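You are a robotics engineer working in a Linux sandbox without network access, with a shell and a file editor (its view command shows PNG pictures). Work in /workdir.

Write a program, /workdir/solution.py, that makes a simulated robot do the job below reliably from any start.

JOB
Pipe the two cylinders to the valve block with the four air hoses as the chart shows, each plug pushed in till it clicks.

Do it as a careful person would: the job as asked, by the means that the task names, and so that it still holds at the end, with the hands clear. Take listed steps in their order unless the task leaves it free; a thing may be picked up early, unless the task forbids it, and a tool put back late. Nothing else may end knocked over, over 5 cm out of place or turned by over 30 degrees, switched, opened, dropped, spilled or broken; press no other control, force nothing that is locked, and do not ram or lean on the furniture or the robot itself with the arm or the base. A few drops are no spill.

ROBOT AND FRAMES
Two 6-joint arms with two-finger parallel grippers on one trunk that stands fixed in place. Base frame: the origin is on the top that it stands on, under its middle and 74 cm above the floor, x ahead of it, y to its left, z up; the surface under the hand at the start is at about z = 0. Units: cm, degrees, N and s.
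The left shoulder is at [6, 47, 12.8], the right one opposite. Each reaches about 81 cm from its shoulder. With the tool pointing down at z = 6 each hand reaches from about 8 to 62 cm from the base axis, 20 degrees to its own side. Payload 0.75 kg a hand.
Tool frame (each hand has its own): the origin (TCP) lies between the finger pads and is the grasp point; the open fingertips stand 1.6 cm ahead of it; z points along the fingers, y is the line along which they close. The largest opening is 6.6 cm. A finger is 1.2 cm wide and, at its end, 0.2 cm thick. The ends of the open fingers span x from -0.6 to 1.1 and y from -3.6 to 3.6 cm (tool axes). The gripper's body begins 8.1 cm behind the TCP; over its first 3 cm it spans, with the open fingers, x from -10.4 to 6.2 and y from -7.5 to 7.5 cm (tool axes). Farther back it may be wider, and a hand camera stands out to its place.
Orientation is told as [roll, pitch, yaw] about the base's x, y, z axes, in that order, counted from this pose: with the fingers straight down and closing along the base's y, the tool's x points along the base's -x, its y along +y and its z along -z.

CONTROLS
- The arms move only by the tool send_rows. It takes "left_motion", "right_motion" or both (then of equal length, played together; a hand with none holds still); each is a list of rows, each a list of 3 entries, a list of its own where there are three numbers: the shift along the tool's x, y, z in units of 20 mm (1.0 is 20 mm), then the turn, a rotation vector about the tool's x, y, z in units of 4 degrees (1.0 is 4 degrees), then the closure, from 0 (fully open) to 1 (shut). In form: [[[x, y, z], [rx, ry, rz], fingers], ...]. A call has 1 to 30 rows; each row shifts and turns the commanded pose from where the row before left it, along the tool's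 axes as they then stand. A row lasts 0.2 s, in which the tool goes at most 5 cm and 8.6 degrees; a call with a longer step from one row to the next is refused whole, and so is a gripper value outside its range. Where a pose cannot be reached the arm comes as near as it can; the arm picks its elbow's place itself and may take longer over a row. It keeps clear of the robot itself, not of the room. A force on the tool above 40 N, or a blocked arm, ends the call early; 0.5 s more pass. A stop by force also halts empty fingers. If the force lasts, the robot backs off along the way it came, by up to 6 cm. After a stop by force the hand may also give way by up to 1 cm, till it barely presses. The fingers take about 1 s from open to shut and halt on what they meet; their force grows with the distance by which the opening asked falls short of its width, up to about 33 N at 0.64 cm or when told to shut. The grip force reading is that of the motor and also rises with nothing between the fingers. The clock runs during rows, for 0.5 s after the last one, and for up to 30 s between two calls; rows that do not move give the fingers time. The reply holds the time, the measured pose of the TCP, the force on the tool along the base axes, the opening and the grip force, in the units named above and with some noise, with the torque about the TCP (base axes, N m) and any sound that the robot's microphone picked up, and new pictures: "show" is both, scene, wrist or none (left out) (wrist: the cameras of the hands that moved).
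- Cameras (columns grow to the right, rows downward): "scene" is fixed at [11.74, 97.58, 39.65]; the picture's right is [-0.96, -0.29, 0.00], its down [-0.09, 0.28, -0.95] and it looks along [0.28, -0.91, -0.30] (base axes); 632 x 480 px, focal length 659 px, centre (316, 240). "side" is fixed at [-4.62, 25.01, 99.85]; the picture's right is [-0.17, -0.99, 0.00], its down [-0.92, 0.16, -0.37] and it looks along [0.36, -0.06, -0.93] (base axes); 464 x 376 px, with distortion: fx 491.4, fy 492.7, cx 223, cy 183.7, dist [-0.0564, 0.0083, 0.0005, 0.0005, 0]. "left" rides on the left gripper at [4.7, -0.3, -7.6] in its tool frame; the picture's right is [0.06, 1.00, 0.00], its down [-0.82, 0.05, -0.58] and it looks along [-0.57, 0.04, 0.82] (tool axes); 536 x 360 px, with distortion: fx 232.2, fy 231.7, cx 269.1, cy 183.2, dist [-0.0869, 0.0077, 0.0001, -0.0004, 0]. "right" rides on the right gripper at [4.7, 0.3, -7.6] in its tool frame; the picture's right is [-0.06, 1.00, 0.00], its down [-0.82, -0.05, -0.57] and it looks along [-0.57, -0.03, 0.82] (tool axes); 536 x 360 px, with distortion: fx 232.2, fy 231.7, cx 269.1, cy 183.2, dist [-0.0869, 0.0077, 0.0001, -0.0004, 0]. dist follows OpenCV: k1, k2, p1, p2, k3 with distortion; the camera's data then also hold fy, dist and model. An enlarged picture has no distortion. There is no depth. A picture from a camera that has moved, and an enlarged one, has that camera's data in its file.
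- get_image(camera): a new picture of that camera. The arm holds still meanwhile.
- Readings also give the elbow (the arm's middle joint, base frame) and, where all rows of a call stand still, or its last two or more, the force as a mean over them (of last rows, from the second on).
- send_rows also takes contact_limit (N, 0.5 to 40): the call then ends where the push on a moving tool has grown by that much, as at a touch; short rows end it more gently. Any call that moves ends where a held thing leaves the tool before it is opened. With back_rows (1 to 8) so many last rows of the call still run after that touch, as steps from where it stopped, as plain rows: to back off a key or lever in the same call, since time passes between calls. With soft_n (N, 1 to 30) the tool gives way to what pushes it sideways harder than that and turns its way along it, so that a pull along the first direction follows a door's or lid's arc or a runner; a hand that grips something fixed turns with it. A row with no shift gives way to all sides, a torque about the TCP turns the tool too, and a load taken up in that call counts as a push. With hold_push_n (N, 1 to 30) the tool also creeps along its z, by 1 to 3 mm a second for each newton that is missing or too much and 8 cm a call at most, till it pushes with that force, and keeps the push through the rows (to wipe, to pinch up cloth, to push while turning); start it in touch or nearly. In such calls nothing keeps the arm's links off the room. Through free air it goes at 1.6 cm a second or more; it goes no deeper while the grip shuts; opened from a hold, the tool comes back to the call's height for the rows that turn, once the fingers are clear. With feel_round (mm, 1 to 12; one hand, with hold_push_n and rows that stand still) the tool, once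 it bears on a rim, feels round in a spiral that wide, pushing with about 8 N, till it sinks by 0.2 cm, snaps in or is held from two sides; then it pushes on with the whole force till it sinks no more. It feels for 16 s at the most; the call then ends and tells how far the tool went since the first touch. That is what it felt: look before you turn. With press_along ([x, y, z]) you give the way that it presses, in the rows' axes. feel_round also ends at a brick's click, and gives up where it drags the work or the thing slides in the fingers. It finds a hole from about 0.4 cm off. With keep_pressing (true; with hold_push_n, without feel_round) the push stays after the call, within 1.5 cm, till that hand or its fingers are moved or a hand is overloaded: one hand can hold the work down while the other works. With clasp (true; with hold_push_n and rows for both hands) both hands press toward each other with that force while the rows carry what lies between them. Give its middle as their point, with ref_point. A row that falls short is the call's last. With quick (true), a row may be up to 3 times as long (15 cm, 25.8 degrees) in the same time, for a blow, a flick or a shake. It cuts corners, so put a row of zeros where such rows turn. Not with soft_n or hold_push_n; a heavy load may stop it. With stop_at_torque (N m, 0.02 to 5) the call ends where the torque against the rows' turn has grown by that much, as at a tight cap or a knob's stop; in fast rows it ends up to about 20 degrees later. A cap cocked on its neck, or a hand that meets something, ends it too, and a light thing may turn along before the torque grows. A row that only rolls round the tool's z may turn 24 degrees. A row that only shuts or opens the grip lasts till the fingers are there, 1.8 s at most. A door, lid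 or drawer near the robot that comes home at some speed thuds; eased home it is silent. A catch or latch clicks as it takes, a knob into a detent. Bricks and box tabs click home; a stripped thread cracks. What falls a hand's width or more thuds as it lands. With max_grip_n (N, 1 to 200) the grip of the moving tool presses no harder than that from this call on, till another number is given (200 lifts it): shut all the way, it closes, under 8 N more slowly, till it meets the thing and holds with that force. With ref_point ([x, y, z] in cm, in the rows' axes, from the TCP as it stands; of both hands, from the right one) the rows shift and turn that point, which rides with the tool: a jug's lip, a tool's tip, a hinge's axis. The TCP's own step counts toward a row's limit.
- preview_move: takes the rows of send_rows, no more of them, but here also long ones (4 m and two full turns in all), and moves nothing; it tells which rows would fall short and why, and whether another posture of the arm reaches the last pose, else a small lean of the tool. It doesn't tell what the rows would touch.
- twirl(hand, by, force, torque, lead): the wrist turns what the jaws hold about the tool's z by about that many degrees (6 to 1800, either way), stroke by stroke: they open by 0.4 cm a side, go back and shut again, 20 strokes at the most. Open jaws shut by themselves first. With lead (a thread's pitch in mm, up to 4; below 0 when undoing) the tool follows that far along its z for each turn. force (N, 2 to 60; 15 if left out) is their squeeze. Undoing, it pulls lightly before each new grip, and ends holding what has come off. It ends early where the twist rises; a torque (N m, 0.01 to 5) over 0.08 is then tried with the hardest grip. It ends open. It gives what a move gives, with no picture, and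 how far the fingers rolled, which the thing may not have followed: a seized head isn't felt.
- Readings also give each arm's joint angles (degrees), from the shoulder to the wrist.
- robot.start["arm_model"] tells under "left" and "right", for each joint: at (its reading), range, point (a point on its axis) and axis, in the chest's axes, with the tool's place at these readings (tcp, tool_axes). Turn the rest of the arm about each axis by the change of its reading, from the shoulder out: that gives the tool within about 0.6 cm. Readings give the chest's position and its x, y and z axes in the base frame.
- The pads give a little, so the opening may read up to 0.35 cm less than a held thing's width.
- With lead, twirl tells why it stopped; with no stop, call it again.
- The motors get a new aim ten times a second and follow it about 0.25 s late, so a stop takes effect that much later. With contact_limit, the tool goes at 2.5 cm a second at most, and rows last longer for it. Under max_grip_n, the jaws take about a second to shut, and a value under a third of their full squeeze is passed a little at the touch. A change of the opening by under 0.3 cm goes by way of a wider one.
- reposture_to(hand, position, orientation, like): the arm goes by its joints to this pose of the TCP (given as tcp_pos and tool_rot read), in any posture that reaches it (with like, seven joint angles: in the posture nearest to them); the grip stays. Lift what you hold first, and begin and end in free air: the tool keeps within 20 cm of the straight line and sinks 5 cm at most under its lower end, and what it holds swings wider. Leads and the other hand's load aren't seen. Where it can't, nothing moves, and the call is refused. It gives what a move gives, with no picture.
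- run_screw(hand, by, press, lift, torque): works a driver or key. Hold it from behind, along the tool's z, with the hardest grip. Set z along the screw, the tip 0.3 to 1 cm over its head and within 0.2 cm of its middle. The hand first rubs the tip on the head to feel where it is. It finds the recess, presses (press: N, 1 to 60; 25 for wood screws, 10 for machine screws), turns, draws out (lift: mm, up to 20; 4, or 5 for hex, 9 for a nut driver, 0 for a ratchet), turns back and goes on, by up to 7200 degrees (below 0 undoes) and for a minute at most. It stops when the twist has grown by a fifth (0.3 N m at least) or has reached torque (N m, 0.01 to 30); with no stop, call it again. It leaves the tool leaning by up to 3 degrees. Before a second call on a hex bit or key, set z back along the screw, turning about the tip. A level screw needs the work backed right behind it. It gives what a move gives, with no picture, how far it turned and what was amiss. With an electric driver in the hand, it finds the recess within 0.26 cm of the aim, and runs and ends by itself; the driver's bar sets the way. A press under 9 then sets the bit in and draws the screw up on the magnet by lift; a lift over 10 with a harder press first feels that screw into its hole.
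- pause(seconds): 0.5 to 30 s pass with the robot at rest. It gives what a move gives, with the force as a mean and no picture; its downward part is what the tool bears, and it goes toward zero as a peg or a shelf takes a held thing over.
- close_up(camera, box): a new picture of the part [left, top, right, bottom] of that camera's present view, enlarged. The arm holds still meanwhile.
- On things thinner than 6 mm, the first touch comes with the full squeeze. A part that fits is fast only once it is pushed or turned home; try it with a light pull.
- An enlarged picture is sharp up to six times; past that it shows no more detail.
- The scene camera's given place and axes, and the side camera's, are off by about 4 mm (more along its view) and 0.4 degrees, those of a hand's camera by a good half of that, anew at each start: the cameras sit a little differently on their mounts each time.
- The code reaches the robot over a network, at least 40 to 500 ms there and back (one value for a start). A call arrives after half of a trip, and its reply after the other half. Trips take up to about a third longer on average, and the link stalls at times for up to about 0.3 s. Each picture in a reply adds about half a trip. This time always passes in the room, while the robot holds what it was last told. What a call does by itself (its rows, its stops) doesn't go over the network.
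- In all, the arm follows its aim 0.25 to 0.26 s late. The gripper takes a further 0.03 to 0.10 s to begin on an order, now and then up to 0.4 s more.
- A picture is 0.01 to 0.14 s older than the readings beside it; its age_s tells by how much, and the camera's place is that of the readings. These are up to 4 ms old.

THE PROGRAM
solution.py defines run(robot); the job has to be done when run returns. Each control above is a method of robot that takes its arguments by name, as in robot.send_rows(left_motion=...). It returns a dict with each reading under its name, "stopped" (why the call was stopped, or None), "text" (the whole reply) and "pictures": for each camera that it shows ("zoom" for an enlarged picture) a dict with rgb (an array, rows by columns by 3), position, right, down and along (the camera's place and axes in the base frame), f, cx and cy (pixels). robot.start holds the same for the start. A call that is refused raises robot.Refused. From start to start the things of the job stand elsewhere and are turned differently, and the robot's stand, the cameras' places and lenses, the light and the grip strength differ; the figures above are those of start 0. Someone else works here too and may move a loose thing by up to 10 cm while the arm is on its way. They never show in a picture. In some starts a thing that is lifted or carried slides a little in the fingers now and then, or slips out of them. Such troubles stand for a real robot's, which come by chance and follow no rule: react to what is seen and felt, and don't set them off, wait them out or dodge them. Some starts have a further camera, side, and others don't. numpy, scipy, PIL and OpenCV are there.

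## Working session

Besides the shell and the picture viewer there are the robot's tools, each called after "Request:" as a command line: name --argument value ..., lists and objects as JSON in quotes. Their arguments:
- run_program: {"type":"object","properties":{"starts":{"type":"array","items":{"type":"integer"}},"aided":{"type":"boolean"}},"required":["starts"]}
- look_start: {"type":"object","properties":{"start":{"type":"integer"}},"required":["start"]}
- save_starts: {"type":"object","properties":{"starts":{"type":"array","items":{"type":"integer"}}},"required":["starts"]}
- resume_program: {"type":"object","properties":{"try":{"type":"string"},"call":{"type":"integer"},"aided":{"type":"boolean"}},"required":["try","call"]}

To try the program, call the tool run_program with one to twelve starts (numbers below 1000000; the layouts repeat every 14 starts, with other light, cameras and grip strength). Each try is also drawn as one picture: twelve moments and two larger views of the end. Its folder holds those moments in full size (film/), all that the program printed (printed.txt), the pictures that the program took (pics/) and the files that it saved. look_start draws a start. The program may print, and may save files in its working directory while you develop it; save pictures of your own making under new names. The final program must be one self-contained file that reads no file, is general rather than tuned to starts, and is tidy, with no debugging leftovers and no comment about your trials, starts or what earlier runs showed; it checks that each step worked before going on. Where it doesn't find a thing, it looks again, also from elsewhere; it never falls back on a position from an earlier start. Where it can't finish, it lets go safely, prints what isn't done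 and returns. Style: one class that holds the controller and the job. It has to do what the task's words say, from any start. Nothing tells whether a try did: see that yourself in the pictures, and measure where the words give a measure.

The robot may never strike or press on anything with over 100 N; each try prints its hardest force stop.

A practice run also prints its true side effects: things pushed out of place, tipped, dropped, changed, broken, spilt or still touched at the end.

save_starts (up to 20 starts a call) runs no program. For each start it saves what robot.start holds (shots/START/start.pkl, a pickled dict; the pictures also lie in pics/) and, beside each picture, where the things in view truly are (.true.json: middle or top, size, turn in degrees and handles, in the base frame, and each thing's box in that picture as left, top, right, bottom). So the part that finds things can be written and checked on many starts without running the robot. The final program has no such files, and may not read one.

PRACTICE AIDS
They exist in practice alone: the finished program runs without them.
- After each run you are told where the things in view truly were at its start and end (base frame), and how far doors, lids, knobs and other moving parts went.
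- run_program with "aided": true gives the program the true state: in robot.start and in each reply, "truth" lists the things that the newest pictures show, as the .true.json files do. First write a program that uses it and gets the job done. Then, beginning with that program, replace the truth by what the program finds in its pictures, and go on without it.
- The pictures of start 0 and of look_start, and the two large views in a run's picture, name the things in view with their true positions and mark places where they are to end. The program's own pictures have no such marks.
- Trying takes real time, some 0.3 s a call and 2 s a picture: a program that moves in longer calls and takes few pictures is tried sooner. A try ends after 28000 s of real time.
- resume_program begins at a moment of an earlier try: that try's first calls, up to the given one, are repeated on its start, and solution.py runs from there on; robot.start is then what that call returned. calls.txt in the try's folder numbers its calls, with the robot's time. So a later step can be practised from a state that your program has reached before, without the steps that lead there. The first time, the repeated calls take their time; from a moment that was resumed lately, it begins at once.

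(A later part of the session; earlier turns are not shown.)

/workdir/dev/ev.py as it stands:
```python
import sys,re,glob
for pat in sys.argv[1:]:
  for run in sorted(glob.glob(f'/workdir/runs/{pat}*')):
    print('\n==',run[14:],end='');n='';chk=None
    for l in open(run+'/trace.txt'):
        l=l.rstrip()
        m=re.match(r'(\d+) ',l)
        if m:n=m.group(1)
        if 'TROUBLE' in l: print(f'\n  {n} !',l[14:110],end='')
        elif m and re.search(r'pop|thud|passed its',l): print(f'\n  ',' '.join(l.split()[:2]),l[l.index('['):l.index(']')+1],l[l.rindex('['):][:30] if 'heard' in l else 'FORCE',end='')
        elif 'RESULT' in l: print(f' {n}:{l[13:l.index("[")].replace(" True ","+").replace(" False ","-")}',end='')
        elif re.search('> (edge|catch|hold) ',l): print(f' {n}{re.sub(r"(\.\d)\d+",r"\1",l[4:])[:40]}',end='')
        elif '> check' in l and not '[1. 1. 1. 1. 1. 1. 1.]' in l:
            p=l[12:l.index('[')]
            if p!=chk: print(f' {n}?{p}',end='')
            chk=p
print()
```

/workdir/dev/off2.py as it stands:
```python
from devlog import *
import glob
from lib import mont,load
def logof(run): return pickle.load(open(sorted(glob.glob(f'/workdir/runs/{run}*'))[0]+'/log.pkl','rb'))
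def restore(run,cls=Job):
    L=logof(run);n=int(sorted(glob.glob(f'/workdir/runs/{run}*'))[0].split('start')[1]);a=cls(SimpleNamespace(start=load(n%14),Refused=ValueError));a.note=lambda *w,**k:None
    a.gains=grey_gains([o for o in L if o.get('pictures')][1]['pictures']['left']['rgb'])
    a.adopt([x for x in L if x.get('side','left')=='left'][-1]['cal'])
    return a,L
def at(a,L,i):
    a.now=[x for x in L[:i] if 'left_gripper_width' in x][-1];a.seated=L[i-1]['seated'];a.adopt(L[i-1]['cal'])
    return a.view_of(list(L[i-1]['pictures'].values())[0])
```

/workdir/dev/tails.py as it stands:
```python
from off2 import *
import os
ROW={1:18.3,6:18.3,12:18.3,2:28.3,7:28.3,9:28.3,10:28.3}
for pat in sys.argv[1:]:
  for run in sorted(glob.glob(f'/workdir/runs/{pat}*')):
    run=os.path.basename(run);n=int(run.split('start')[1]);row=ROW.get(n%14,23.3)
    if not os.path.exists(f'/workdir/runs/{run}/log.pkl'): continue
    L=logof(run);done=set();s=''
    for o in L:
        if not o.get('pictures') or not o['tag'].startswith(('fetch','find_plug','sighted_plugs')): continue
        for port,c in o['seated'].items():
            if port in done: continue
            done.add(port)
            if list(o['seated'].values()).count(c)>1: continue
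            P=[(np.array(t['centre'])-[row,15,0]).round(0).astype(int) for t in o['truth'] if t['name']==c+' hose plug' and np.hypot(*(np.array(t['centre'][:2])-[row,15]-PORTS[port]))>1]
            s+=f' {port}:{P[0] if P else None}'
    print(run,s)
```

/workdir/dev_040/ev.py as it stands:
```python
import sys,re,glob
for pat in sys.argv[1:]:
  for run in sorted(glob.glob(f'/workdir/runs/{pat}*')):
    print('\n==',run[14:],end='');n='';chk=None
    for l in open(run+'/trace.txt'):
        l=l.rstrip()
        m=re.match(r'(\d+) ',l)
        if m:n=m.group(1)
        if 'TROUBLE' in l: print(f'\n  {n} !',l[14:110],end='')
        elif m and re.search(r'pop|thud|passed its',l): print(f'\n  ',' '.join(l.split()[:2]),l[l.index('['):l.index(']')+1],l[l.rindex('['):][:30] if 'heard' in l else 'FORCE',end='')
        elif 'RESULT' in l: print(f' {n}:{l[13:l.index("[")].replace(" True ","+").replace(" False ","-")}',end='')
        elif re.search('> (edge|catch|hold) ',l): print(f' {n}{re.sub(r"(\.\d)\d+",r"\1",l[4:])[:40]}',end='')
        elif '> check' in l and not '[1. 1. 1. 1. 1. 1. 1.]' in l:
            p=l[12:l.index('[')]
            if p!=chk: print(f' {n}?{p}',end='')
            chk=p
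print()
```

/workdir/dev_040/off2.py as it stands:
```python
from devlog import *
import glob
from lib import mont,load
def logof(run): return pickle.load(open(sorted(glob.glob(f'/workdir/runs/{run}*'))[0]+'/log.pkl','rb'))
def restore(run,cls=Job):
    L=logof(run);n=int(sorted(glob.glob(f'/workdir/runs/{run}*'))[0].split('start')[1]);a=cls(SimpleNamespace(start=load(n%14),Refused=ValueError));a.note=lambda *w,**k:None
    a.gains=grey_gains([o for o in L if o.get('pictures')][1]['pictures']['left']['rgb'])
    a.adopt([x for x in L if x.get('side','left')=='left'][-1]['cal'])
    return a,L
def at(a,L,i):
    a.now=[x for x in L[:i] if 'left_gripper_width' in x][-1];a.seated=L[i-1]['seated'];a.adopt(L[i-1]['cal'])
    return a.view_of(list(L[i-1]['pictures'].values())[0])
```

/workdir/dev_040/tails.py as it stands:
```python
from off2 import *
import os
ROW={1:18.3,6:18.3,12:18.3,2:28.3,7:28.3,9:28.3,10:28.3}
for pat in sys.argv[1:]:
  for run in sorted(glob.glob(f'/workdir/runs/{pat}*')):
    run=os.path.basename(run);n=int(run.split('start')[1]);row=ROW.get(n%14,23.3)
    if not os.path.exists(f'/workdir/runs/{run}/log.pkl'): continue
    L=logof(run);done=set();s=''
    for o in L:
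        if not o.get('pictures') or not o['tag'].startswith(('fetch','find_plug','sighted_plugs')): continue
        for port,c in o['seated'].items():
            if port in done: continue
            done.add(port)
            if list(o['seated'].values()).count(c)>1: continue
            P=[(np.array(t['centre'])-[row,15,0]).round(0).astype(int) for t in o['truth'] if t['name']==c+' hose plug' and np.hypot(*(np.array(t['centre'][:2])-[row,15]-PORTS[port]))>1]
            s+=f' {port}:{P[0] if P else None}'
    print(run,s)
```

Request:
run_program --starts '[42,43,44,47,48,50,52]' --aided true

```text
start 42: the program ran to its end; ended at 579 s after 394 calls; force stops 0; side effects: none; picture: runs/041_start42/film.png
truly, at the start (base frame, cm): blue air hose middle [42.6, 6.4, 0.3]; blue hose plug middle [43.2, 27.4, 0.6], turned 179.0 degrees; blue hose plug middle [42.2, -14.5, 0.6], turned 0.0 degrees; yellow air hose middle [38.0, 21.1, 0.3]; yellow hose plug middle [39.2, 42.0, 0.6], turned -4.0 degrees; yellow hose plug middle [36.8, 0.2, 0.6], turned 177.0 degrees; red air hose middle [48.9, 21.5, 0.4]; red hose plug middle [51.7, 42.2, 0.7], turned -12.0 degrees; red hose plug middle [46.3, 0.8, 0.6], turned 175.0 degrees; black air hose middle [41.3, 12.7, 0.5]; black hose plug middle [40.7, 33.6, 0.6], turned -180.0 degrees; black hose plug middle [45.4, -7.7, 0.6], turned 19.0 degrees; plug-in relay middle [31.8, -22.8, 2.0], turned -90.0 degrees; red fuse middle [25.8, -22.8, 1.9], turned -90.0 degrees; plug-in relay middle [31.8, -27.6, 2.0], turned -90.0 degrees; terminal plug middle [19.8, -26.0, 1.7], turned -90.0 degrees
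truly, at the end (base frame, cm): blue air hose middle [31.0, 21.2, 8.1]; blue hose plug middle [23.3, 20.3, 5.9], turned -19.0 degrees; blue hose plug middle [29.0, 31.5, 5.9], turned 32.0 degrees; yellow air hose middle [18.8, 4.5, 9.6]; yellow hose plug middle [23.3, 16.7, 5.9], turned -20.0 degrees; yellow hose plug middle [22.4, -1.5, 5.9], turned 67.0 degrees; red air hose middle [25.4, 19.2, 8.6]; red hose plug middle [22.6, 31.5, 5.9], turned -86.0 degrees; red hose plug middle [23.3, 13.1, 5.9], turned 27.0 degrees; black air hose middle [32.4, 3.0, 10.0]; black hose plug middle [28.9, -1.6, 5.9], turned 30.0 degrees; black hose plug middle [23.3, 9.5, 5.9], turned 21.0 degrees; power converter middle [25.8, -37.2, 1.8], turned -90.0 degrees; plug-in relay middle [31.8, -37.2, 2.0], turned -90.0 degrees; logic card middle [25.8, -32.4, 2.3], turned -90.0 degrees; terminal plug middle [19.8, -34.0, 1.7], turned -90.0 degrees
DONE {'LIFT DOWN': 'black', 'LIFT UP': 'yellow', '4': 'black', '3': 'red', '2': 'yellow', '1': 'blue', 'LID DOWN': 'blue', 'LID UP': 'red'} 0

start 43: the program ran to its end; ended at 442 s after 331 calls; force stops 0; side effects: none; picture: runs/041_start43/film.png
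truly, at the start (base frame, cm): blue air hose middle [36.3, 7.5, 0.4]; blue hose plug middle [35.4, 28.4, 0.6], turned 0.0 degrees; blue hose plug middle [36.6, -13.5, 0.6], turned 180.0 degrees; yellow air hose middle [32.0, 5.7, 0.3]; yellow hose plug middle [31.3, 26.7, 0.6], turned 2.0 degrees; yellow hose plug middle [32.4, -15.3, 0.6], turned -179.0 degrees; red air hose middle [41.6, 14.4, 0.3]; red hose plug middle [41.7, 35.4, 0.6], turned 0.0 degrees; red hose plug middle [41.4, -6.5, 0.6], turned 180.0 degrees; black air hose middle [37.3, 21.3, 0.3]; black hose plug middle [40.5, 41.7, 0.7], turned 179.0 degrees; black hose plug middle [33.6, 0.9, 0.7], turned 178.0 degrees; leaflet middle [52.2, -63.0, 13.3], turned -90.0 degrees; plug-in relay middle [26.8, -37.2, 2.0], turned -90.0 degrees; main board middle [38.8, -30.0, 2.5], turned -90.0 degrees; relay unit chassis middle [25.3, -56.0, 4.1], turned -90.0 degrees
truly, at the end (base frame, cm): blue air hose middle [26.2, 21.6, 11.7]; blue hose plug middle [18.2, 20.3, 5.9], turned -22.0 degrees; blue hose plug middle [24.0, 31.5, 5.9], turned 37.0 degrees; yellow air hose middle [14.5, 3.8, 9.9]; yellow hose plug middle [18.3, 16.7, 5.9], turned -18.0 degrees; yellow hose plug middle [17.5, -1.6, 5.9], turned 10.0 degrees; red air hose middle [23.7, 21.6, 10.7]; red hose plug middle [17.5, 31.4, 5.9], turned 22.0 degrees; red hose plug middle [18.2, 13.1, 5.8], turned 168.0 degrees; black air hose middle [27.0, 3.2, 5.9]; black hose plug middle [23.9, -1.5, 5.8], turned -42.0 degrees; black hose plug middle [18.3, 9.7, 5.8], turned 127.0 degrees; plug-in relay middle [26.8, -37.2, 2.0], turned -90.0 degrees; power converter middle [20.8, -37.2, 1.8], turned -90.0 degrees; plug-in relay middle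 [26.8, -32.4, 2.0], turned -90.0 degrees; logic card middle [20.8, -32.4, 2.3], turned -90.0 degrees
DONE {'LIFT DOWN': 'black', 'LIFT UP': 'yellow', '4': 'black', '3': 'red', '2': 'yellow', '1': 'blue', 'LID DOWN': 'blue', 'LID UP': 'red'} 0

start 44: the program ran to its end; ended at 456 s after 326 calls; force stops 0; side effects: none; picture: runs/041_start44/film.png
truly, at the start (base frame, cm): blue air hose middle [51.5, 8.7, 0.4]; blue hose plug middle [48.3, 29.4, 0.6], turned -167.0 degrees; blue hose plug middle [53.8, -12.1, 0.6], turned 7.0 degrees; yellow air hose middle [40.9, 7.4, 0.3]; yellow hose plug middle [41.3, 28.4, 0.6], turned -1.0 degrees; yellow hose plug middle [40.4, -13.6, 0.6], turned 179.0 degrees; red air hose middle [50.7, 19.4, 0.3]; red hose plug middle [50.1, 40.1, 0.6], turned 6.0 degrees; red hose plug middle [50.6, -1.4, 0.6], turned -171.0 degrees; black air hose middle [43.9, 20.4, 0.3]; black hose plug middle [43.7, 41.4, 0.7], turned -179.0 degrees; black hose plug middle [44.2, -0.6, 0.7], turned 1.0 degrees; plug-in relay middle [36.8, -37.2, 2.0], turned -90.0 degrees; relay unit chassis middle [35.3, -56.0, 4.1], turned -90.0 degrees; power converter middle [30.8, -37.2, 1.8], turned -90.0 degrees; plug-in relay middle [36.8, -32.4, 2.0], turned -90.0 degrees
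truly, at the end (base frame, cm): blue air hose middle [36.9, 21.9, 8.5]; blue hose plug middle [28.3, 20.3, 5.9], turned -14.0 degrees; blue hose plug middle [34.0, 31.5, 5.9], turned 28.0 degrees; yellow air hose middle [24.8, 4.1, 8.7]; yellow hose plug middle [28.3, 16.7, 5.8], turned -14.0 degrees; yellow hose plug middle [27.5, -1.5, 5.8], turned 83.0 degrees; red air hose middle [24.5, 17.8, 8.2]; red hose plug middle [27.5, 31.4, 5.9], turned -107.0 degrees; red hose plug middle [28.3, 13.1, 5.9], turned 157.0 degrees; black air hose middle [37.8, 3.8, 9.8]; black hose plug middle [33.9, -1.6, 5.8], turned -36.0 degrees; black hose plug middle [28.3, 9.6, 5.8], turned 106.0 degrees; terminal plug middle [24.8, -34.0, 1.7], turned -90.0 degrees; power converter middle [30.8, -37.2, 1.8], turned -90.0 degrees; logic card middle [30.8, -32.4, 2.3], turned -90.0 degrees; plug-in relay middle [36.8, -37.2, 2.0], turned -90.0 degrees
DONE {'LIFT DOWN': 'black', 'LIFT UP': 'yellow', '4': 'black', '3': 'red', '2': 'yellow', '1': 'blue', 'LID DOWN': 'blue', 'LID UP': 'red'} 0

start 47: the program ran to its end; ended at 985 s after 613 calls; force stops 0; side effects: ru board was pushed out of place; picture: runs/041_start47/film.png
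truly, at the start (base frame, cm): blue air hose middle [47.0, 8.8, 0.4]; blue hose plug middle [42.5, 29.0, 0.6], turned -158.0 degrees; blue hose plug middle [52.3, -11.0, 0.7], turned 14.0 degrees; yellow air hose middle [36.9, 22.0, 0.3]; yellow hose plug middle [37.1, 43.0, 0.6], turned -1.0 degrees; yellow hose plug middle [36.5, 1.0, 0.6], turned 179.0 degrees; red air hose middle [46.2, 20.1, 0.3]; red hose plug middle [45.8, 41.0, 0.6], turned 2.0 degrees; red hose plug middle [46.4, -0.9, 0.6], turned -179.0 degrees; black air hose middle [40.4, 20.5, 0.3]; black hose plug middle [40.6, 41.4, 0.7], turned 179.0 degrees; black hose plug middle [40.1, -0.5, 0.7], turned -1.0 degrees; plug-in relay middle [31.8, -37.2, 2.0], turned -90.0 degrees; relay unit chassis middle [30.3, -56.0, 4.1], turned -90.0 degrees; plug-in relay middle [31.8, -32.4, 2.0], turned -90.0 degrees; power converter middle [25.8, -37.2, 1.8], turned -90.0 degrees
truly, at the end (base frame, cm): blue air hose middle [24.2, 23.0, 8.5]; blue hose plug middle [28.9, 31.5, 5.9], turned -149.0 degrees; blue hose plug middle [23.2, 20.4, 5.9], turned -105.0 degrees; yellow air hose middle [19.3, 4.6, 9.3]; yellow hose plug middle [23.3, 16.7, 5.9], turned -16.0 degrees; yellow hose plug middle [22.5, -1.5, 5.8], turned 71.0 degrees; red air hose middle [27.4, 22.8, 7.9]; red hose plug middle [22.6, 31.5, 5.9], turned -119.0 degrees; red hose plug middle [23.3, 13.1, 5.9], turned 134.0 degrees; black air hose middle [32.8, 3.7, 9.8]; black hose plug middle [28.9, -1.6, 5.8], turned -23.0 degrees; black hose plug middle [23.3, 9.5, 5.9], turned 89.0 degrees; power converter middle [25.8, -37.2, 1.8], turned -90.0 degrees; logic card middle [25.8, -32.4, 2.3], turned -90.0 degrees; plug-in relay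 middle [31.8, -37.2, 2.0], turned -90.0 degrees; terminal plug middle [19.8, -34.0, 1.7], turned -90.0 degrees
    > TROUBLE the plug does not come out
    > TROUBLE the plug is not between the fingers
    > TROUBLE the plug is not between the fingers
DONE {'LIFT DOWN': 'black', 'LIFT UP': 'yellow', '4': 'black', '3': 'red', '2': 'yellow', '1': 'blue', 'LID DOWN': 'blue', 'LID UP': 'red'} 0

start 48: the program ran to its end; ended at 783 s after 436 calls; force stops 0; side effects: none; picture: runs/041_start48/film.png
truly, at the start (base frame, cm): blue air hose middle [34.4, 24.4, 0.4]; blue hose plug middle [30.4, 45.0, 0.6], turned -168.0 degrees; blue hose plug middle [38.2, 3.8, 0.6], turned 6.0 degrees; yellow air hose middle [31.4, 15.0, 0.3]; yellow hose plug middle [29.4, 35.8, 0.6], turned 12.0 degrees; yellow hose plug middle [31.5, -6.0, 0.6], turned -180.0 degrees; red air hose middle [39.9, 14.1, 0.3]; red hose plug middle [40.0, 35.1, 0.6], turned 0.0 degrees; red hose plug middle [39.7, -6.9, 0.6], turned 180.0 degrees; black air hose middle [35.4, 15.2, 0.3]; black hose plug middle [36.7, 36.1, 0.6], turned 178.0 degrees; black hose plug middle [34.7, -5.7, 0.6], turned -1.0 degrees; leaflet middle [52.2, -63.0, 13.3], turned -90.0 degrees; plug-in relay middle [26.8, -37.2, 2.0], turned -90.0 degrees; main board middle [38.8, -30.0, 2.5], turned -90.0 degrees; relay unit chassis middle [25.3, -56.0, 4.1], turned -90.0 degrees
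truly, at the end (base frame, cm): blue air hose middle [26.4, 21.6, 11.7]; blue hose plug middle [18.3, 20.3, 5.9], turned -20.0 degrees; blue hose plug middle [24.0, 31.5, 5.9], turned 31.0 degrees; yellow air hose middle [15.0, 3.6, 8.6]; yellow hose plug middle [18.3, 16.7, 5.9], turned -13.0 degrees; yellow hose plug middle [17.6, -1.5, 5.9], turned -12.0 degrees; red air hose middle [23.8, 22.0, 10.7]; red hose plug middle [17.5, 31.4, 5.9], turned 23.0 degrees; red hose plug middle [18.2, 13.2, 5.8], turned -163.0 degrees; black air hose middle [26.3, 2.3, 5.4]; black hose plug middle [23.9, -1.5, 5.8], turned -42.0 degrees; black hose plug middle [18.3, 9.7, 5.9], turned 126.0 degrees; plug-in relay middle [26.8, -37.2, 2.0], turned -90.0 degrees; power converter middle [20.8, -37.2, 1.8], turned -90.0 degrees; plug-in relay middle [26.8, -32.4, 2.0], turned -90.0 degrees; logic card middle [20.8, -32.4, 2.3], turned -90.0 degrees
DONE {'LIFT DOWN': 'black', 'LIFT UP': 'yellow', '4': 'black', '3': 'red', '2': 'yellow', '1': 'blue', 'LID DOWN': 'blue', 'LID UP': 'red'} 0

start 50: the program ran to its end; ended at 566 s after 392 calls; force stops 0; side effects: none; picture: runs/041_start50/film.png
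truly, at the start (base frame, cm): blue air hose middle [41.9, 23.6, 0.3]; blue hose plug middle [42.3, 44.6, 0.6], turned 179.0 degrees; blue hose plug middle [41.7, 2.6, 0.6], turned -1.0 degrees; yellow air hose middle [35.5, 15.7, 0.3]; yellow hose plug middle [35.1, 36.7, 0.6], turned 1.0 degrees; yellow hose plug middle [35.7, -5.3, 0.6], turned -179.0 degrees; red air hose middle [46.6, 8.8, 0.3]; red hose plug middle [45.2, 29.7, 0.6], turned 4.0 degrees; red hose plug middle [47.8, -12.1, 0.6], turned -177.0 degrees; black air hose middle [40.4, 10.0, 0.3]; black hose plug middle [40.0, 31.0, 0.7], turned -179.0 degrees; black hose plug middle [40.7, -10.9, 0.7], turned 1.0 degrees; plug-in relay middle [31.8, -37.2, 2.0], turned -90.0 degrees; relay unit chassis middle [30.3, -56.0, 4.1], turned -90.0 degrees; plug-in relay middle [31.8, -32.4, 2.0], turned -90.0 degrees; main board middle [43.8, -30.0, 2.5], turned -90.0 degrees
truly, at the end (base frame, cm): blue air hose middle [31.9, 22.2, 7.6]; blue hose plug middle [23.3, 20.3, 5.9], turned -23.0 degrees; blue hose plug middle [29.0, 31.5, 5.9], turned 30.0 degrees; yellow air hose middle [19.2, 4.4, 8.8]; yellow hose plug middle [23.3, 16.7, 5.9], turned -18.0 degrees; yellow hose plug middle [22.4, -1.5, 5.8], turned 85.0 degrees; red air hose middle [27.0, 23.3, 9.5]; red hose plug middle [22.6, 31.5, 5.9], turned -114.0 degrees; red hose plug middle [23.3, 13.1, 5.9], turned 84.0 degrees; black air hose middle [32.7, 3.3, 9.5]; black hose plug middle [28.9, -1.6, 5.9], turned -31.0 degrees; black hose plug middle [23.3, 9.5, 5.9], turned 88.0 degrees; power converter middle [25.8, -37.2, 1.8], turned -90.0 degrees; logic card middle [25.8, -32.4, 2.3], turned -90.0 degrees; plug-in relay middle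 [31.8, -37.2, 2.0], turned -90.0 degrees; terminal plug middle [19.8, -34.0, 1.7], turned -90.0 degrees
DONE {'LIFT DOWN': 'black', 'LIFT UP': 'yellow', '4': 'black', '3': 'red', '2': 'yellow', '1': 'blue', 'LID DOWN': 'blue', 'LID UP': 'red'} 0

start 52: the program ran to its end; ended at 806 s after 580 calls; force stops 0; side effects: none; picture: runs/041_start52/film.png
truly, at the start (base frame, cm): blue air hose middle [47.8, 4.8, 0.3]; blue hose plug middle [47.9, 25.8, 0.6], turned 179.0 degrees; blue hose plug middle [47.9, -16.2, 0.6], turned 0.0 degrees; yellow air hose middle [42.2, 22.7, 0.3]; yellow hose plug middle [47.0, 43.0, 0.6], turned -11.0 degrees; yellow hose plug middle [39.3, 2.1, 0.6], turned -178.0 degrees; red air hose middle [52.8, 20.4, 0.4]; red hose plug middle [55.3, 41.1, 0.7], turned 176.0 degrees; red hose plug middle [50.8, -0.2, 0.7], turned -4.0 degrees; black air hose middle [42.8, 23.6, 0.3]; black hose plug middle [41.9, 44.5, 0.6], turned 180.0 degrees; black hose plug middle [44.3, 2.7, 0.6], turned -4.0 degrees; red fuse middle [30.8, -22.8, 1.9], turned -90.0 degrees; plug-in relay middle [36.8, -22.8, 2.0], turned -90.0 degrees; terminal plug middle [24.8, -26.0, 1.7], turned -90.0 degrees; yellow fuse middle [30.8, -27.6, 1.9], turned -90.0 degrees
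truly, at the end (base frame, cm): blue air hose middle [36.7, 21.9, 9.2]; blue hose plug middle [28.3, 20.3, 5.9], turned -36.0 degrees; blue hose plug middle [34.0, 31.5, 5.9], turned 35.0 degrees; yellow air hose middle [24.9, 3.7, 8.4]; yellow hose plug middle [28.3, 16.7, 5.9], turned -54.0 degrees; yellow hose plug middle [27.5, -1.6, 5.9], turned 125.0 degrees; red air hose middle [33.4, 23.5, 9.3]; red hose plug middle [27.6, 31.6, 5.9], turned 85.0 degrees; red hose plug middle [28.2, 13.1, 5.9], turned -84.0 degrees; black air hose middle [37.4, 2.8, 9.6]; black hose plug middle [33.8, -1.5, 5.9], turned -8.0 degrees; black hose plug middle [28.3, 9.5, 5.9], turned 55.0 degrees; power converter middle [30.8, -37.2, 1.8], turned -90.0 degrees; terminal plug middle [24.8, -34.0, 1.7], turned -90.0 degrees; logic card middle [30.8, -32.4, 2.3], turned -90.0 degrees; plug-in relay middle [36.8, -37.2, 2.0], turned -90.0 degrees
    > TROUBLE stopped in row 1 (left hand): the arm was blocked; the commanded pose is now the measured one
    > TROUBLE another hose was taken along
DONE {'LIFT DOWN': 'black', 'LIFT UP': 'yellow', '4': 'black', '3': 'red', '2': 'yellow', '1': 'blue', 'LID DOWN': 'blue', 'LID UP': 'red'} 0
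```

```bash
cd /workdir/dev; python ev.py 041; python tails.py 041; grep -h "STRAY" -c ../runs/041*/trace.txt | xargs; python - <<'EOF'
from off2 import *
L=logof('041_start47');last=None
for i,o in enumerate(L,1):
    for t in o.get('truth') or []:
        if t['name']=='main board':
            c=(tuple(np.round(t['centre'],0)),round(t['yaw']))
            if c!=last: print(i,o['tag'],c)
            last=c
EOF
```

```text
== 041_start42 21> edge red 1.2 3.2 27.2 23> catch 1.1 [-0.1  5.6   0.3 ] 23> hold [ 23.4 -10.0   0.3 ] [-0.0 -1.    135:LIFT DOWN+ 171:4+ 206:2+ 236:LIFT UP+ 273:1+ 307:LID DOWN+ 343:LID UP+ 372:3+ 382?4 
== 041_start43 58:LIFT DOWN+ 96:4+ 130:2+ 166:LIFT UP+ 201:1+ 234:LID DOWN+ 271:LID UP+ 309:3+
== 041_start44 23> edge blue 0.9 0.5 -27.4 38> catch 0.2 [ -0.4  -19.3   0.3 ] 40> catch 0.2 [ -0.4  -20.7   0.3 ] 73:LIFT DOWN+ 107:4+ 142:2+ 172:LIFT UP+ 208:1+ 241:LID DOWN+ 275:LID UP+ 304:3+
== 041_start47 21> edge blue 0.8 3.8 -26.3 36> catch 1.1 [ -0.1 -18.9   0.3 ] 36> hold [23.9 -3.5  0.3 ] [ 0.0  1.   -0. 147:LIFT DOWN+ 181:4+ 245:2+ 293:LIFT UP+ 331:1+ 366:LID DOWN+ 404:LID UP+ 424?3 
  449 ! the plug does not come out
  475 ! the plug is not between the fingers
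  493 ! the plug is not between the fingers 522?LID UP 
   536 lead<bear [-0.34 17.4   7.21] ['heard: pop'] 554:LID UP+ 591:3+ 607?1 
== 041_start48 54:LIFT DOWN+ 100:4+ 137:2+ 172:LIFT UP+ 214:1+ 253:LID DOWN+ 293:LID UP- 314:LID UP+ 336?3 
   357 lead<bear [-1.28 15.7   8.27] ['heard: pop'] 377:LID UP+ 414:3+ 420?LIFT DOWN  424?4 
== 041_start50 53:LIFT DOWN+ 97:4+ 136:2+ 171:LIFT UP+ 204:1+ 237:LID DOWN+ 275:LID UP+ 297?3 
   317 lead<bear [ 0.27 16.91  8.27] ['heard: pop'] 338:LID UP+ 370:3+
== 041_start52 21> edge red 1.1 1.9 25.9 23> catch 1.0 [-0.1  7.2   0.3 ] 23> hold [22.8 -8.3  0.3 ] [ 0.0 -1.   -0.
  75 ! stopped in row 1 (left hand): the arm was blocked; the commanded pose is now the measured one 80> catch 1.1 [-0.1 20.7  0.3 ] 80> hold [19.7 39.3  0.3 ] [-0.4  0.8  0.  207:LIFT DOWN+ 241:4+ 279:2+ 339:LIFT UP+ 371:1+
  428 ! another hose was taken along 491:LID DOWN+ 527:LID UP+ 558:3+ 564?LIFT DOWN  568?4 
041_start42  LIFT DOWN:[18  8  1] 2:[18 21  1] 1:[22 24  1] LID UP:[16 29  1]
041_start43  LIFT DOWN:[22 11  1] 2:[18 25  1] 1:[22 27  1] LID UP:[29 35  1]
041_start44  LIFT DOWN:[18  6  1] 2:[18 22  1] 1:[23 29  1] LID UP:[23 29  1]
041_start47  LIFT DOWN:[18  7  1] 2:[17 27  1] 1:[15 16  1] LID UP:[15 43 -2]
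041_start48  LIFT DOWN:[20  8  1] 2:[19 21  1] 1:[24 23  1] LID UP:[ 8 44 -9]
041_start50  LIFT DOWN:[17  7  1] 2:[25 24  1] 1:[14 31  1] LID UP:[14 44 -2]
041_start52  LIFT DOWN:[17  8  1] 2:[19 23  1] 1:[21 24  1] LID UP:[15 32  1]
0 0 0 1 0 0 1
37 take_hose<draw_out ((44.0, -30.0, 2.0), -90)
63 haul<draw_out ((44.0, -31.0, 2.0), -88)
64 haul<draw_out ((44.0, -32.0, 2.0), -90)
65 haul<draw_out ((45.0, -35.0, 3.0), -74)
66 haul<draw_out ((45.0, -36.0, 3.0), -63)
67 haul<draw_out ((44.0, -36.0, 3.0), -61)
```

View /workdir/runs/041_start47/film.png

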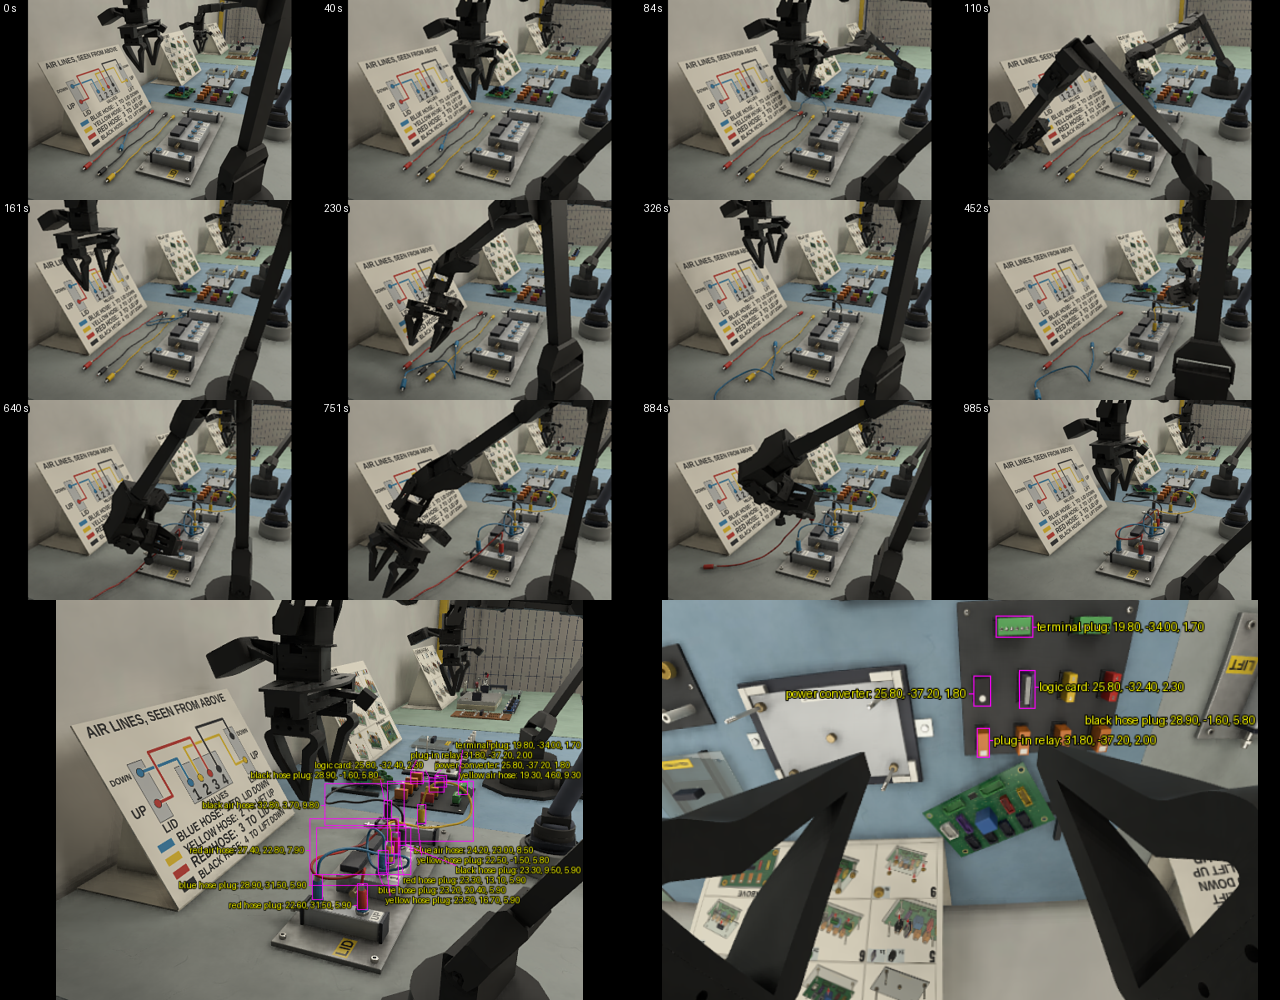

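```bash
cd /workdir/runs;  f(){ awk -v a=$2 -v b=$3 '/^[0-9]+ /{n=$1} n>=a&&n<=b' $1/trace.txt | cut -c1-140; }; f 041_start47 43 78 | grep -v "^[0-9]* line"; echo; f 041_start47 428 450;  echo; f 041_start47 468 476; echo 52; f 041_start52 44 80 | grep -v "> haul"
```

```text
43 set_down<take_hose 73.2 [23.75 -4.19  1.81] F [-7.9, -9.2, 4.3] w 1.28 R  
    > down [0.12 0.02 0.4 ]
44 take_hose<draw_out 74.4 [23.67 -4.15  1.68] F [-7.0, -9.8, 0.8] w 0.2 R  
45 lead<relax 75.3 [23.67 -4.13  1.66] F [7.3, 9.4, 2.3] w 0.2 R  
46 take_hose<draw_out 76.4 [23.24 -4.31  2.14] F [1.0, 0.2, -3.7] w 0.2 R  
    > leg 2.0 [-49.  58.  30. -19.  99. -70.]
    > leg 1.8 [-46.  56.  41.  17. 108.  36.]
47 tow<take_hose 83.7 [ 20.85 -29.56   4.09] F [5.8, 4.9, 0.7] w 0.18 R  
48 hold_chart<draw_out 88.5 [25.43 26.49 17.52] F [-3.8, -1.7, 0.2] w 6.63   
49 hold_chart<draw_out 90.7 [29.57 27.02  9.29] F [-3.4, -1.4, 2.3] w 6.63   
50 hold_chart<draw_out 92.9 [30.58 17.52  8.44] F [4.8, 0.0, -2.7] w 6.63   
51 hold_chart<draw_out 94.7 [30.48 17.44  8.44] F [4.4, 0.7, 0.4] w 0.34   
52 lead<hold_chart 95.8 [30.85 18.59  8.36] F [-3.3, -4.8, 15.2] w 0.31   
    > haul 0.0 3.5 0.18 0.31
53 haul<draw_out 97.2 [ 20.26 -31.39   3.37] F [6.2, 7.2, -1.7] w 0.18 R  
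    > haul 1.9 8.2 0.18 0.3
54 haul<draw_out 98.7 [ 19.71 -32.31   3.56] F [9.9, 14.2, -2.1] w 0.18 R  
    > haul 2.9 15.7 0.18 0.31
55 haul<draw_out 99.9 [ 19.61 -33.44   3.67] F [11.1, 17.8, -2.2] w 0.18 R  
    > haul 4.0 19.5 0.18 0.36
56 haul<draw_out 101.1 [ 19.95 -34.1    3.63] F [9.2, 16.7, -2.4] w 0.18 R  
    > haul 4.6 18.1 0.18 0.36
57 haul<draw_out 102.3 [ 19.6  -34.81   3.57] F [10.4, 18.9, -3.0] w 0.18 R  
    > haul 5.4 20.4 0.18 0.36
58 haul<draw_out 103.4 [ 19.63 -35.3    3.57] F [9.6, 18.9, -2.3] w 0.18 R  
    > haul 5.9 20.3 0.18 0.36
59 haul<draw_out 104.8 [ 17.72 -36.     3.77] F [11.9, 21.1, -3.9] w 0.18 R  
    > haul 6.9 22.9 0.18 0.36
60 haul<draw_out 105.8 [ 17.22 -36.08   3.65] F [10.9, 18.1, -2.2] w 0.18 R  
    > haul 7.0 19.7 0.18 0.36
61 haul<draw_out 106.8 [ 16.76 -36.64   3.59] F [8.7, 17.3, -2.6] w 0.18 R  
    > haul 7.7 18.6 0.18 0.39
62 haul<draw_out 108.5 [ 19.2  -38.41   3.84] F [-3.1, 5.6, -1.4] w 0.19 R  
    > haul 9.0 5.0 0.19 0.33
63 haul<draw_out 110.0 [ 18.67 -39.56   3.77] F [8.1, 19.0, 0.5] w 0.18 R  
    > haul 10.2 20.1 0.18 0.33
64 haul<draw_out 111.0 [ 19.18 -40.63   3.69] F [2.8, 12.7, 4.0] w 0.18 R  
    > haul 11.2 13.0 0.18 0.33
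65 haul<draw_out 112.5 [ 19.19 -45.31   3.04] F [6.1, 5.5, -1.0] w 0.19 R  
    > haul 15.8 6.5 0.19 0.34
66 haul<draw_out 113.8 [ 17.85 -47.21   3.65] F [5.6, 4.6, -1.7] w 0.18 R  
    > haul 17.9 5.5 0.18 0.34
67 haul<draw_out 115.3 [ 17.51 -49.11   3.72] F [5.2, 4.7, 0.4] w 0.19 R  
    > haul 19.8 5.5 0.19 0.34
68 lead<relax 116.3 [ 17.57 -49.28   3.74] F [2.2, 1.1, 1.1] w 0.19 R  
69 tow<draw_out 121.0 [ 10.9  -31.11  38.44] F [-1.6, -2.1, -3.7] w 0.23 R  
70 lead<relax 122.0 [31.04 19.2   8.38] F [0.8, 0.3, 0.0] w 0.34   
71 leave_chart<draw_out 123.2 [30.75 17.49  8.92] F [2.6, 1.4, -3.1] w 0.33   
72 leave_chart<draw_out 125.0 [30.78 17.48  8.91] F [1.9, 0.5, -2.8] w 6.55   
73 leave_chart<draw_out 127.2 [29.66 27.13  9.6 ] F [-4.2, -1.0, 1.9] w 6.55   
74 leave_chart<draw_out 128.9 [25.3  26.9  17.88] F [5.4, 2.8, -3.1] w 6.55   
75 rest<leave_chart 134.0 [ 1.34 25.77 25.32] F [2.1, -1.6, 1.9] w 6.55   
76 tow<draw_out 139.3 [19.96 -7.25  3.17] F [-6.3, -7.5, -0.1] w 0.23 R  
77 free_hose<free_hoses 140.5 [20.11 -7.21  3.21] F [-7.4, -8.6, -0.9] w 1.99 R  
78 free_hose<free_hoses 141.9 [19.79 -7.47 10.41] F [-4.1, -4.0, -1.0] w 1.99 R  

428 PIC check_port<connect ('blue', array([-0.1,  5.4,  5.9]), 4)  
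    > check 3 [0. 0. 0. 0. 0. 0. 0.] 44
429 check_port<connect 693.5 [ 5.74 14.59 20.74] F [-2.7, 1.6, -1.8] w 0.91   
430 PIC check_port<connect ('blue', array([ 5.7, 16.6,  5.9]), 4)  
    > check 3 [0. 0. 0. 0. 0. 0. 0.] 44
431 check_port<connect 696.0 [12.25 10.63 21.19] F [-3.5, 2.2, -1.1] w 0.91   
432 PIC check_port<connect ('blue', array([ 5.7, 16.6,  5.9]), 4)  
    > check 3 [0. 0. 0. 0. 0. 0. 0.] 44
433 check_port<connect 699.2 [ 5.59 32.84 21.22] F [3.8, 0.6, 0.5] w 0.91   
434 PIC check_port<connect ('blue', array([ 5.7, 16.6,  5.9]), 4)  
    > check LID UP [1. 1. 1. 1. 1. 1. 1.] 44
    > entry LID UP (0.8890371534152357, -115)
435 take_standing<replug 702.5 [ 0.81 20.72 17.49] F [0.8, 0.3, 1.1] w 2.42   
436 take_standing<replug 704.6 [ 0.72 20.44  8.84] F [0.8, -0.2, 2.0] w 2.42   
437 take_standing<replug 706.2 [-0.29 17.51  6.94] F [0.0, -0.2, 2.6] w 2.42   
438 take_standing<replug 707.8 [-0.29 17.48  6.9 ] F [1.5, 2.4, 4.8] w 1.15   
439 lead<relax 708.8 [-0.29 17.48  6.89] F [-0.5, 3.8, 2.4] w 1.15   
440 PIC check_hold<take_standing ('red', array([-0.8, 16.5,  5.9]), 1)  
    > held [ 0.28 -0.    0.06] 59.5 -0.3 [ 0.66  0.39 -0.09  0.98] {'blue'}
441 lead<bear 710.7 [-0.29 17.48  6.89] F [-2.4, 3.7, -7.9] w 1.15   
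442 lead<bear 711.7 [-0.28 17.47  6.89] F [-1.2, 3.9, -11.2] w 1.15   
443 lead<bear 712.7 [-0.28 17.47  6.94] F [-2.4, 5.7, -12.5] w 1.15   
444 lead<bear 713.8 [-0.28 17.43  7.33] F [-3.7, 8.7, -9.2] w 1.16   
445 lead<relax 714.7 [-0.28 17.45  7.4 ] F [-3.4, 5.1, 7.9] w 1.14   
446 lead<relax 715.7 [-0.29 17.45  7.39] F [-2.2, 4.7, 5.3] w 1.14   
447 release<replug 716.9 [-0.22 17.36  7.31] F [-0.7, 0.0, -0.1] w 2.44   
448 release<replug 718.4 [ 1.15 20.47  9.54] F [0.4, 0.1, -3.7] w 2.44   
449 release<replug 719.7 [ 1.14 20.51 18.25] F [0.5, 0.0, -1.9] w 2.44   
    > TROUBLE the plug does not come out
At 720 s: the plug does not come out
450 lead<relax 720.8 [ 1.11 20.43 18.31] F [0.9, 0.5, -0.2] w 2.44   

468 take<connect 754.6 [15.15 42.8   1.56] F [0.9, -0.1, 2.2] w 1.99   
469 PIC measure_lying<take ('red', array([15.4, 43.4, -1.6]), 53)  
    > lying [39.16 56.98 -1.45] [ 0.37  0.93 -0.  ] 0.75 clutter [0. 0. 0.]
470 creep<set_down 756.3 [15.44 42.78  2.76] F [3.4, 1.0, -1.0] w 1.99   
471 set_down<take 757.3 [15.19 42.5   2.06] F [-1.2, 0.8, 0.5] w 1.99   
472 set_down<take 758.3 [15.12 42.59  1.37] F [-3.1, 0.0, 1.2] w 1.99   
473 set_down<take 759.3 [15.32 42.68  1.4 ] F [-2.8, -0.6, 0.2] w 1.99   
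    > down [ 0.07 -0.01 -0.03]
474 take<connect 760.5 [15.41 42.71  1.4 ] F [-3.1, -0.6, 0.2] w 0.0   
475 take<connect 761.9 [15.34 42.68  8.53] F [0.6, -0.1, -2.7] w 0.0   
    > TROUBLE the plug is not between the fingers
At 762 s: the plug is not between the fingers
476 lead<relax 762.9 [15.33 42.58  8.58] F [-1.0, 0.1, -1.2] w 0.0   
52
44 haul<draw_out 76.2 [18.53 26.28  3.65] F [9.0, -12.6, -3.8] w 0.19   
45 haul<draw_out 77.5 [18.21 27.55  3.58] F [9.5, -15.2, -3.3] w 0.19   
46 haul<draw_out 78.5 [18.14 28.82  3.6 ] F [9.7, -16.8, -2.6] w 0.19   
47 haul<draw_out 79.6 [18.04 29.6   3.52] F [7.9, -17.2, -3.3] w 0.19   
48 haul<draw_out 80.6 [17.8  30.69  3.63] F [9.0, -17.3, -3.1] w 0.19   
49 haul<draw_out 81.7 [17.71 31.47  3.58] F [9.7, -18.0, -2.3] w 0.19   
50 haul<draw_out 82.5 [17.47 32.31  3.56] F [9.3, -17.4, -3.4] w 0.19   
51 haul<draw_out 83.6 [17.32 33.12  3.56] F [10.8, -18.6, -2.8] w 0.19   
52 haul<draw_out 84.5 [17.31 33.69  3.58] F [4.8, -17.8, -1.1] w 0.19   
53 haul<draw_out 85.5 [17.1  34.88  3.6 ] F [10.0, -18.9, -1.8] w 0.19   
54 haul<draw_out 86.4 [16.83 36.24  3.6 ] F [9.8, -15.6, -3.2] w 0.19   
55 haul<draw_out 87.5 [16.56 37.92  3.53] F [9.2, -14.4, -2.3] w 0.19   
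56 haul<draw_out 88.5 [16.14 39.88  3.57] F [7.9, -14.4, -2.3] w 0.19   
57 haul<draw_out 89.6 [16.19 40.56  3.51] F [8.5, -14.8, -2.3] w 0.19   
58 haul<draw_out 90.6 [15.72 42.32  3.62] F [8.8, -17.9, -2.6] w 0.19   
59 haul<draw_out 91.5 [15.62 42.78  3.53] F [9.4, -19.6, -3.6] w 0.19   
60 haul<draw_out 92.8 [12.62 44.57  3.77] F [8.8, -12.5, -3.4] w 0.19   
61 haul<draw_out 94.2 [14.7 47.1  3.7] F [0.2, -15.2, -0.1] w 0.19   
62 haul<draw_out 95.5 [14.99 47.82  3.56] F [0.7, -17.3, -0.1] w 0.19   
63 haul<draw_out 96.5 [14.79 48.68  3.44] F [2.6, -19.3, -0.3] w 0.19   
64 haul<draw_out 97.6 [14.46 49.3   3.49] F [7.5, -18.9, -3.2] w 0.19   
65 haul<draw_out 98.8 [11.25 50.92  3.6 ] F [8.8, -15.1, -3.0] w 0.19   
66 haul<draw_out 100.3 [14.08 52.5   3.63] F [-1.3, -18.2, -1.3] w 0.19   
67 haul<draw_out 101.4 [13.89 53.04  3.5 ] F [0.8, -20.9, -1.1] w 0.2   
68 haul<draw_out 102.2 [14.   53.23  3.53] F [-0.1, -22.1, -0.1] w 0.2   
69 haul<draw_out 103.0 [14.05 53.27  3.45] F [1.1, 0.8, -1.3] w 0.19  stopped in row 1 (left hand): the arm was blocked; the commanded pose 
70 lead<relax 104.3 [17.35 -5.18 11.05] F [5.5, 5.6, -6.0] w 0.28 R  
71 leave_chart<draw_out 108.7 [ 27.62 -14.06  11.79] F [-12.2, -0.1, -0.8] w 0.28 R  
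72 leave_chart<draw_out 110.4 [ 31.04 -17.94  12.1 ] F [3.7, 1.7, -0.6] w 6.59 R  
73 leave_chart<draw_out 112.4 [ 29.68 -27.36   8.64] F [9.1, 2.3, -4.2] w 6.59 R  
74 leave_chart<draw_out 114.0 [ 25.1  -26.93  18.37] F [8.0, 2.2, -2.9] w 6.59 R  
75 rest<leave_chart 118.8 [ -6.69 -55.31  25.38] F [2.5, 0.7, 1.6] w 6.59 R  
    > TROUBLE stopped in row 1 (left hand): the arm was blocked; the commanded pose is now the measured one
At 119 s: stopped in row 1 (left hand): the arm was blocked; the commanded pose is now the measured one
76 lead<relax 119.6 [14.18 52.79  3.44] F [1.8, -0.1, -0.2] w 0.2   
77 free_hose<free_hoses 120.8 [14.14 52.74  3.35] F [3.1, 0.5, -0.9] w 2.01   
78 free_hose<free_hoses 122.1 [13.97 52.85 10.99] F [0.5, 1.0, -2.4] w 2.01   
79 look_for_catch<free_hose 126.3 [18.74  5.72 20.71] F [-4.2, 2.9, -1.5] w 6.57   
80 PIC look_for_catch<free_hose ('blue', array([12. , 13.1,  0.7]), 90) [([61.7, 19.4, 13.3], -86.0)] 
    > traced [23.65  1.9   3.7 ] 15.7
    > traced [23.5   3.55  3.8 ] 19.4
    > catch 1.11 [-0.16 20.72  0.3 ]
    > hold [19.74 39.39  0.3 ] [-0.49  0.87  0.  ] 1.7741900182337063
```

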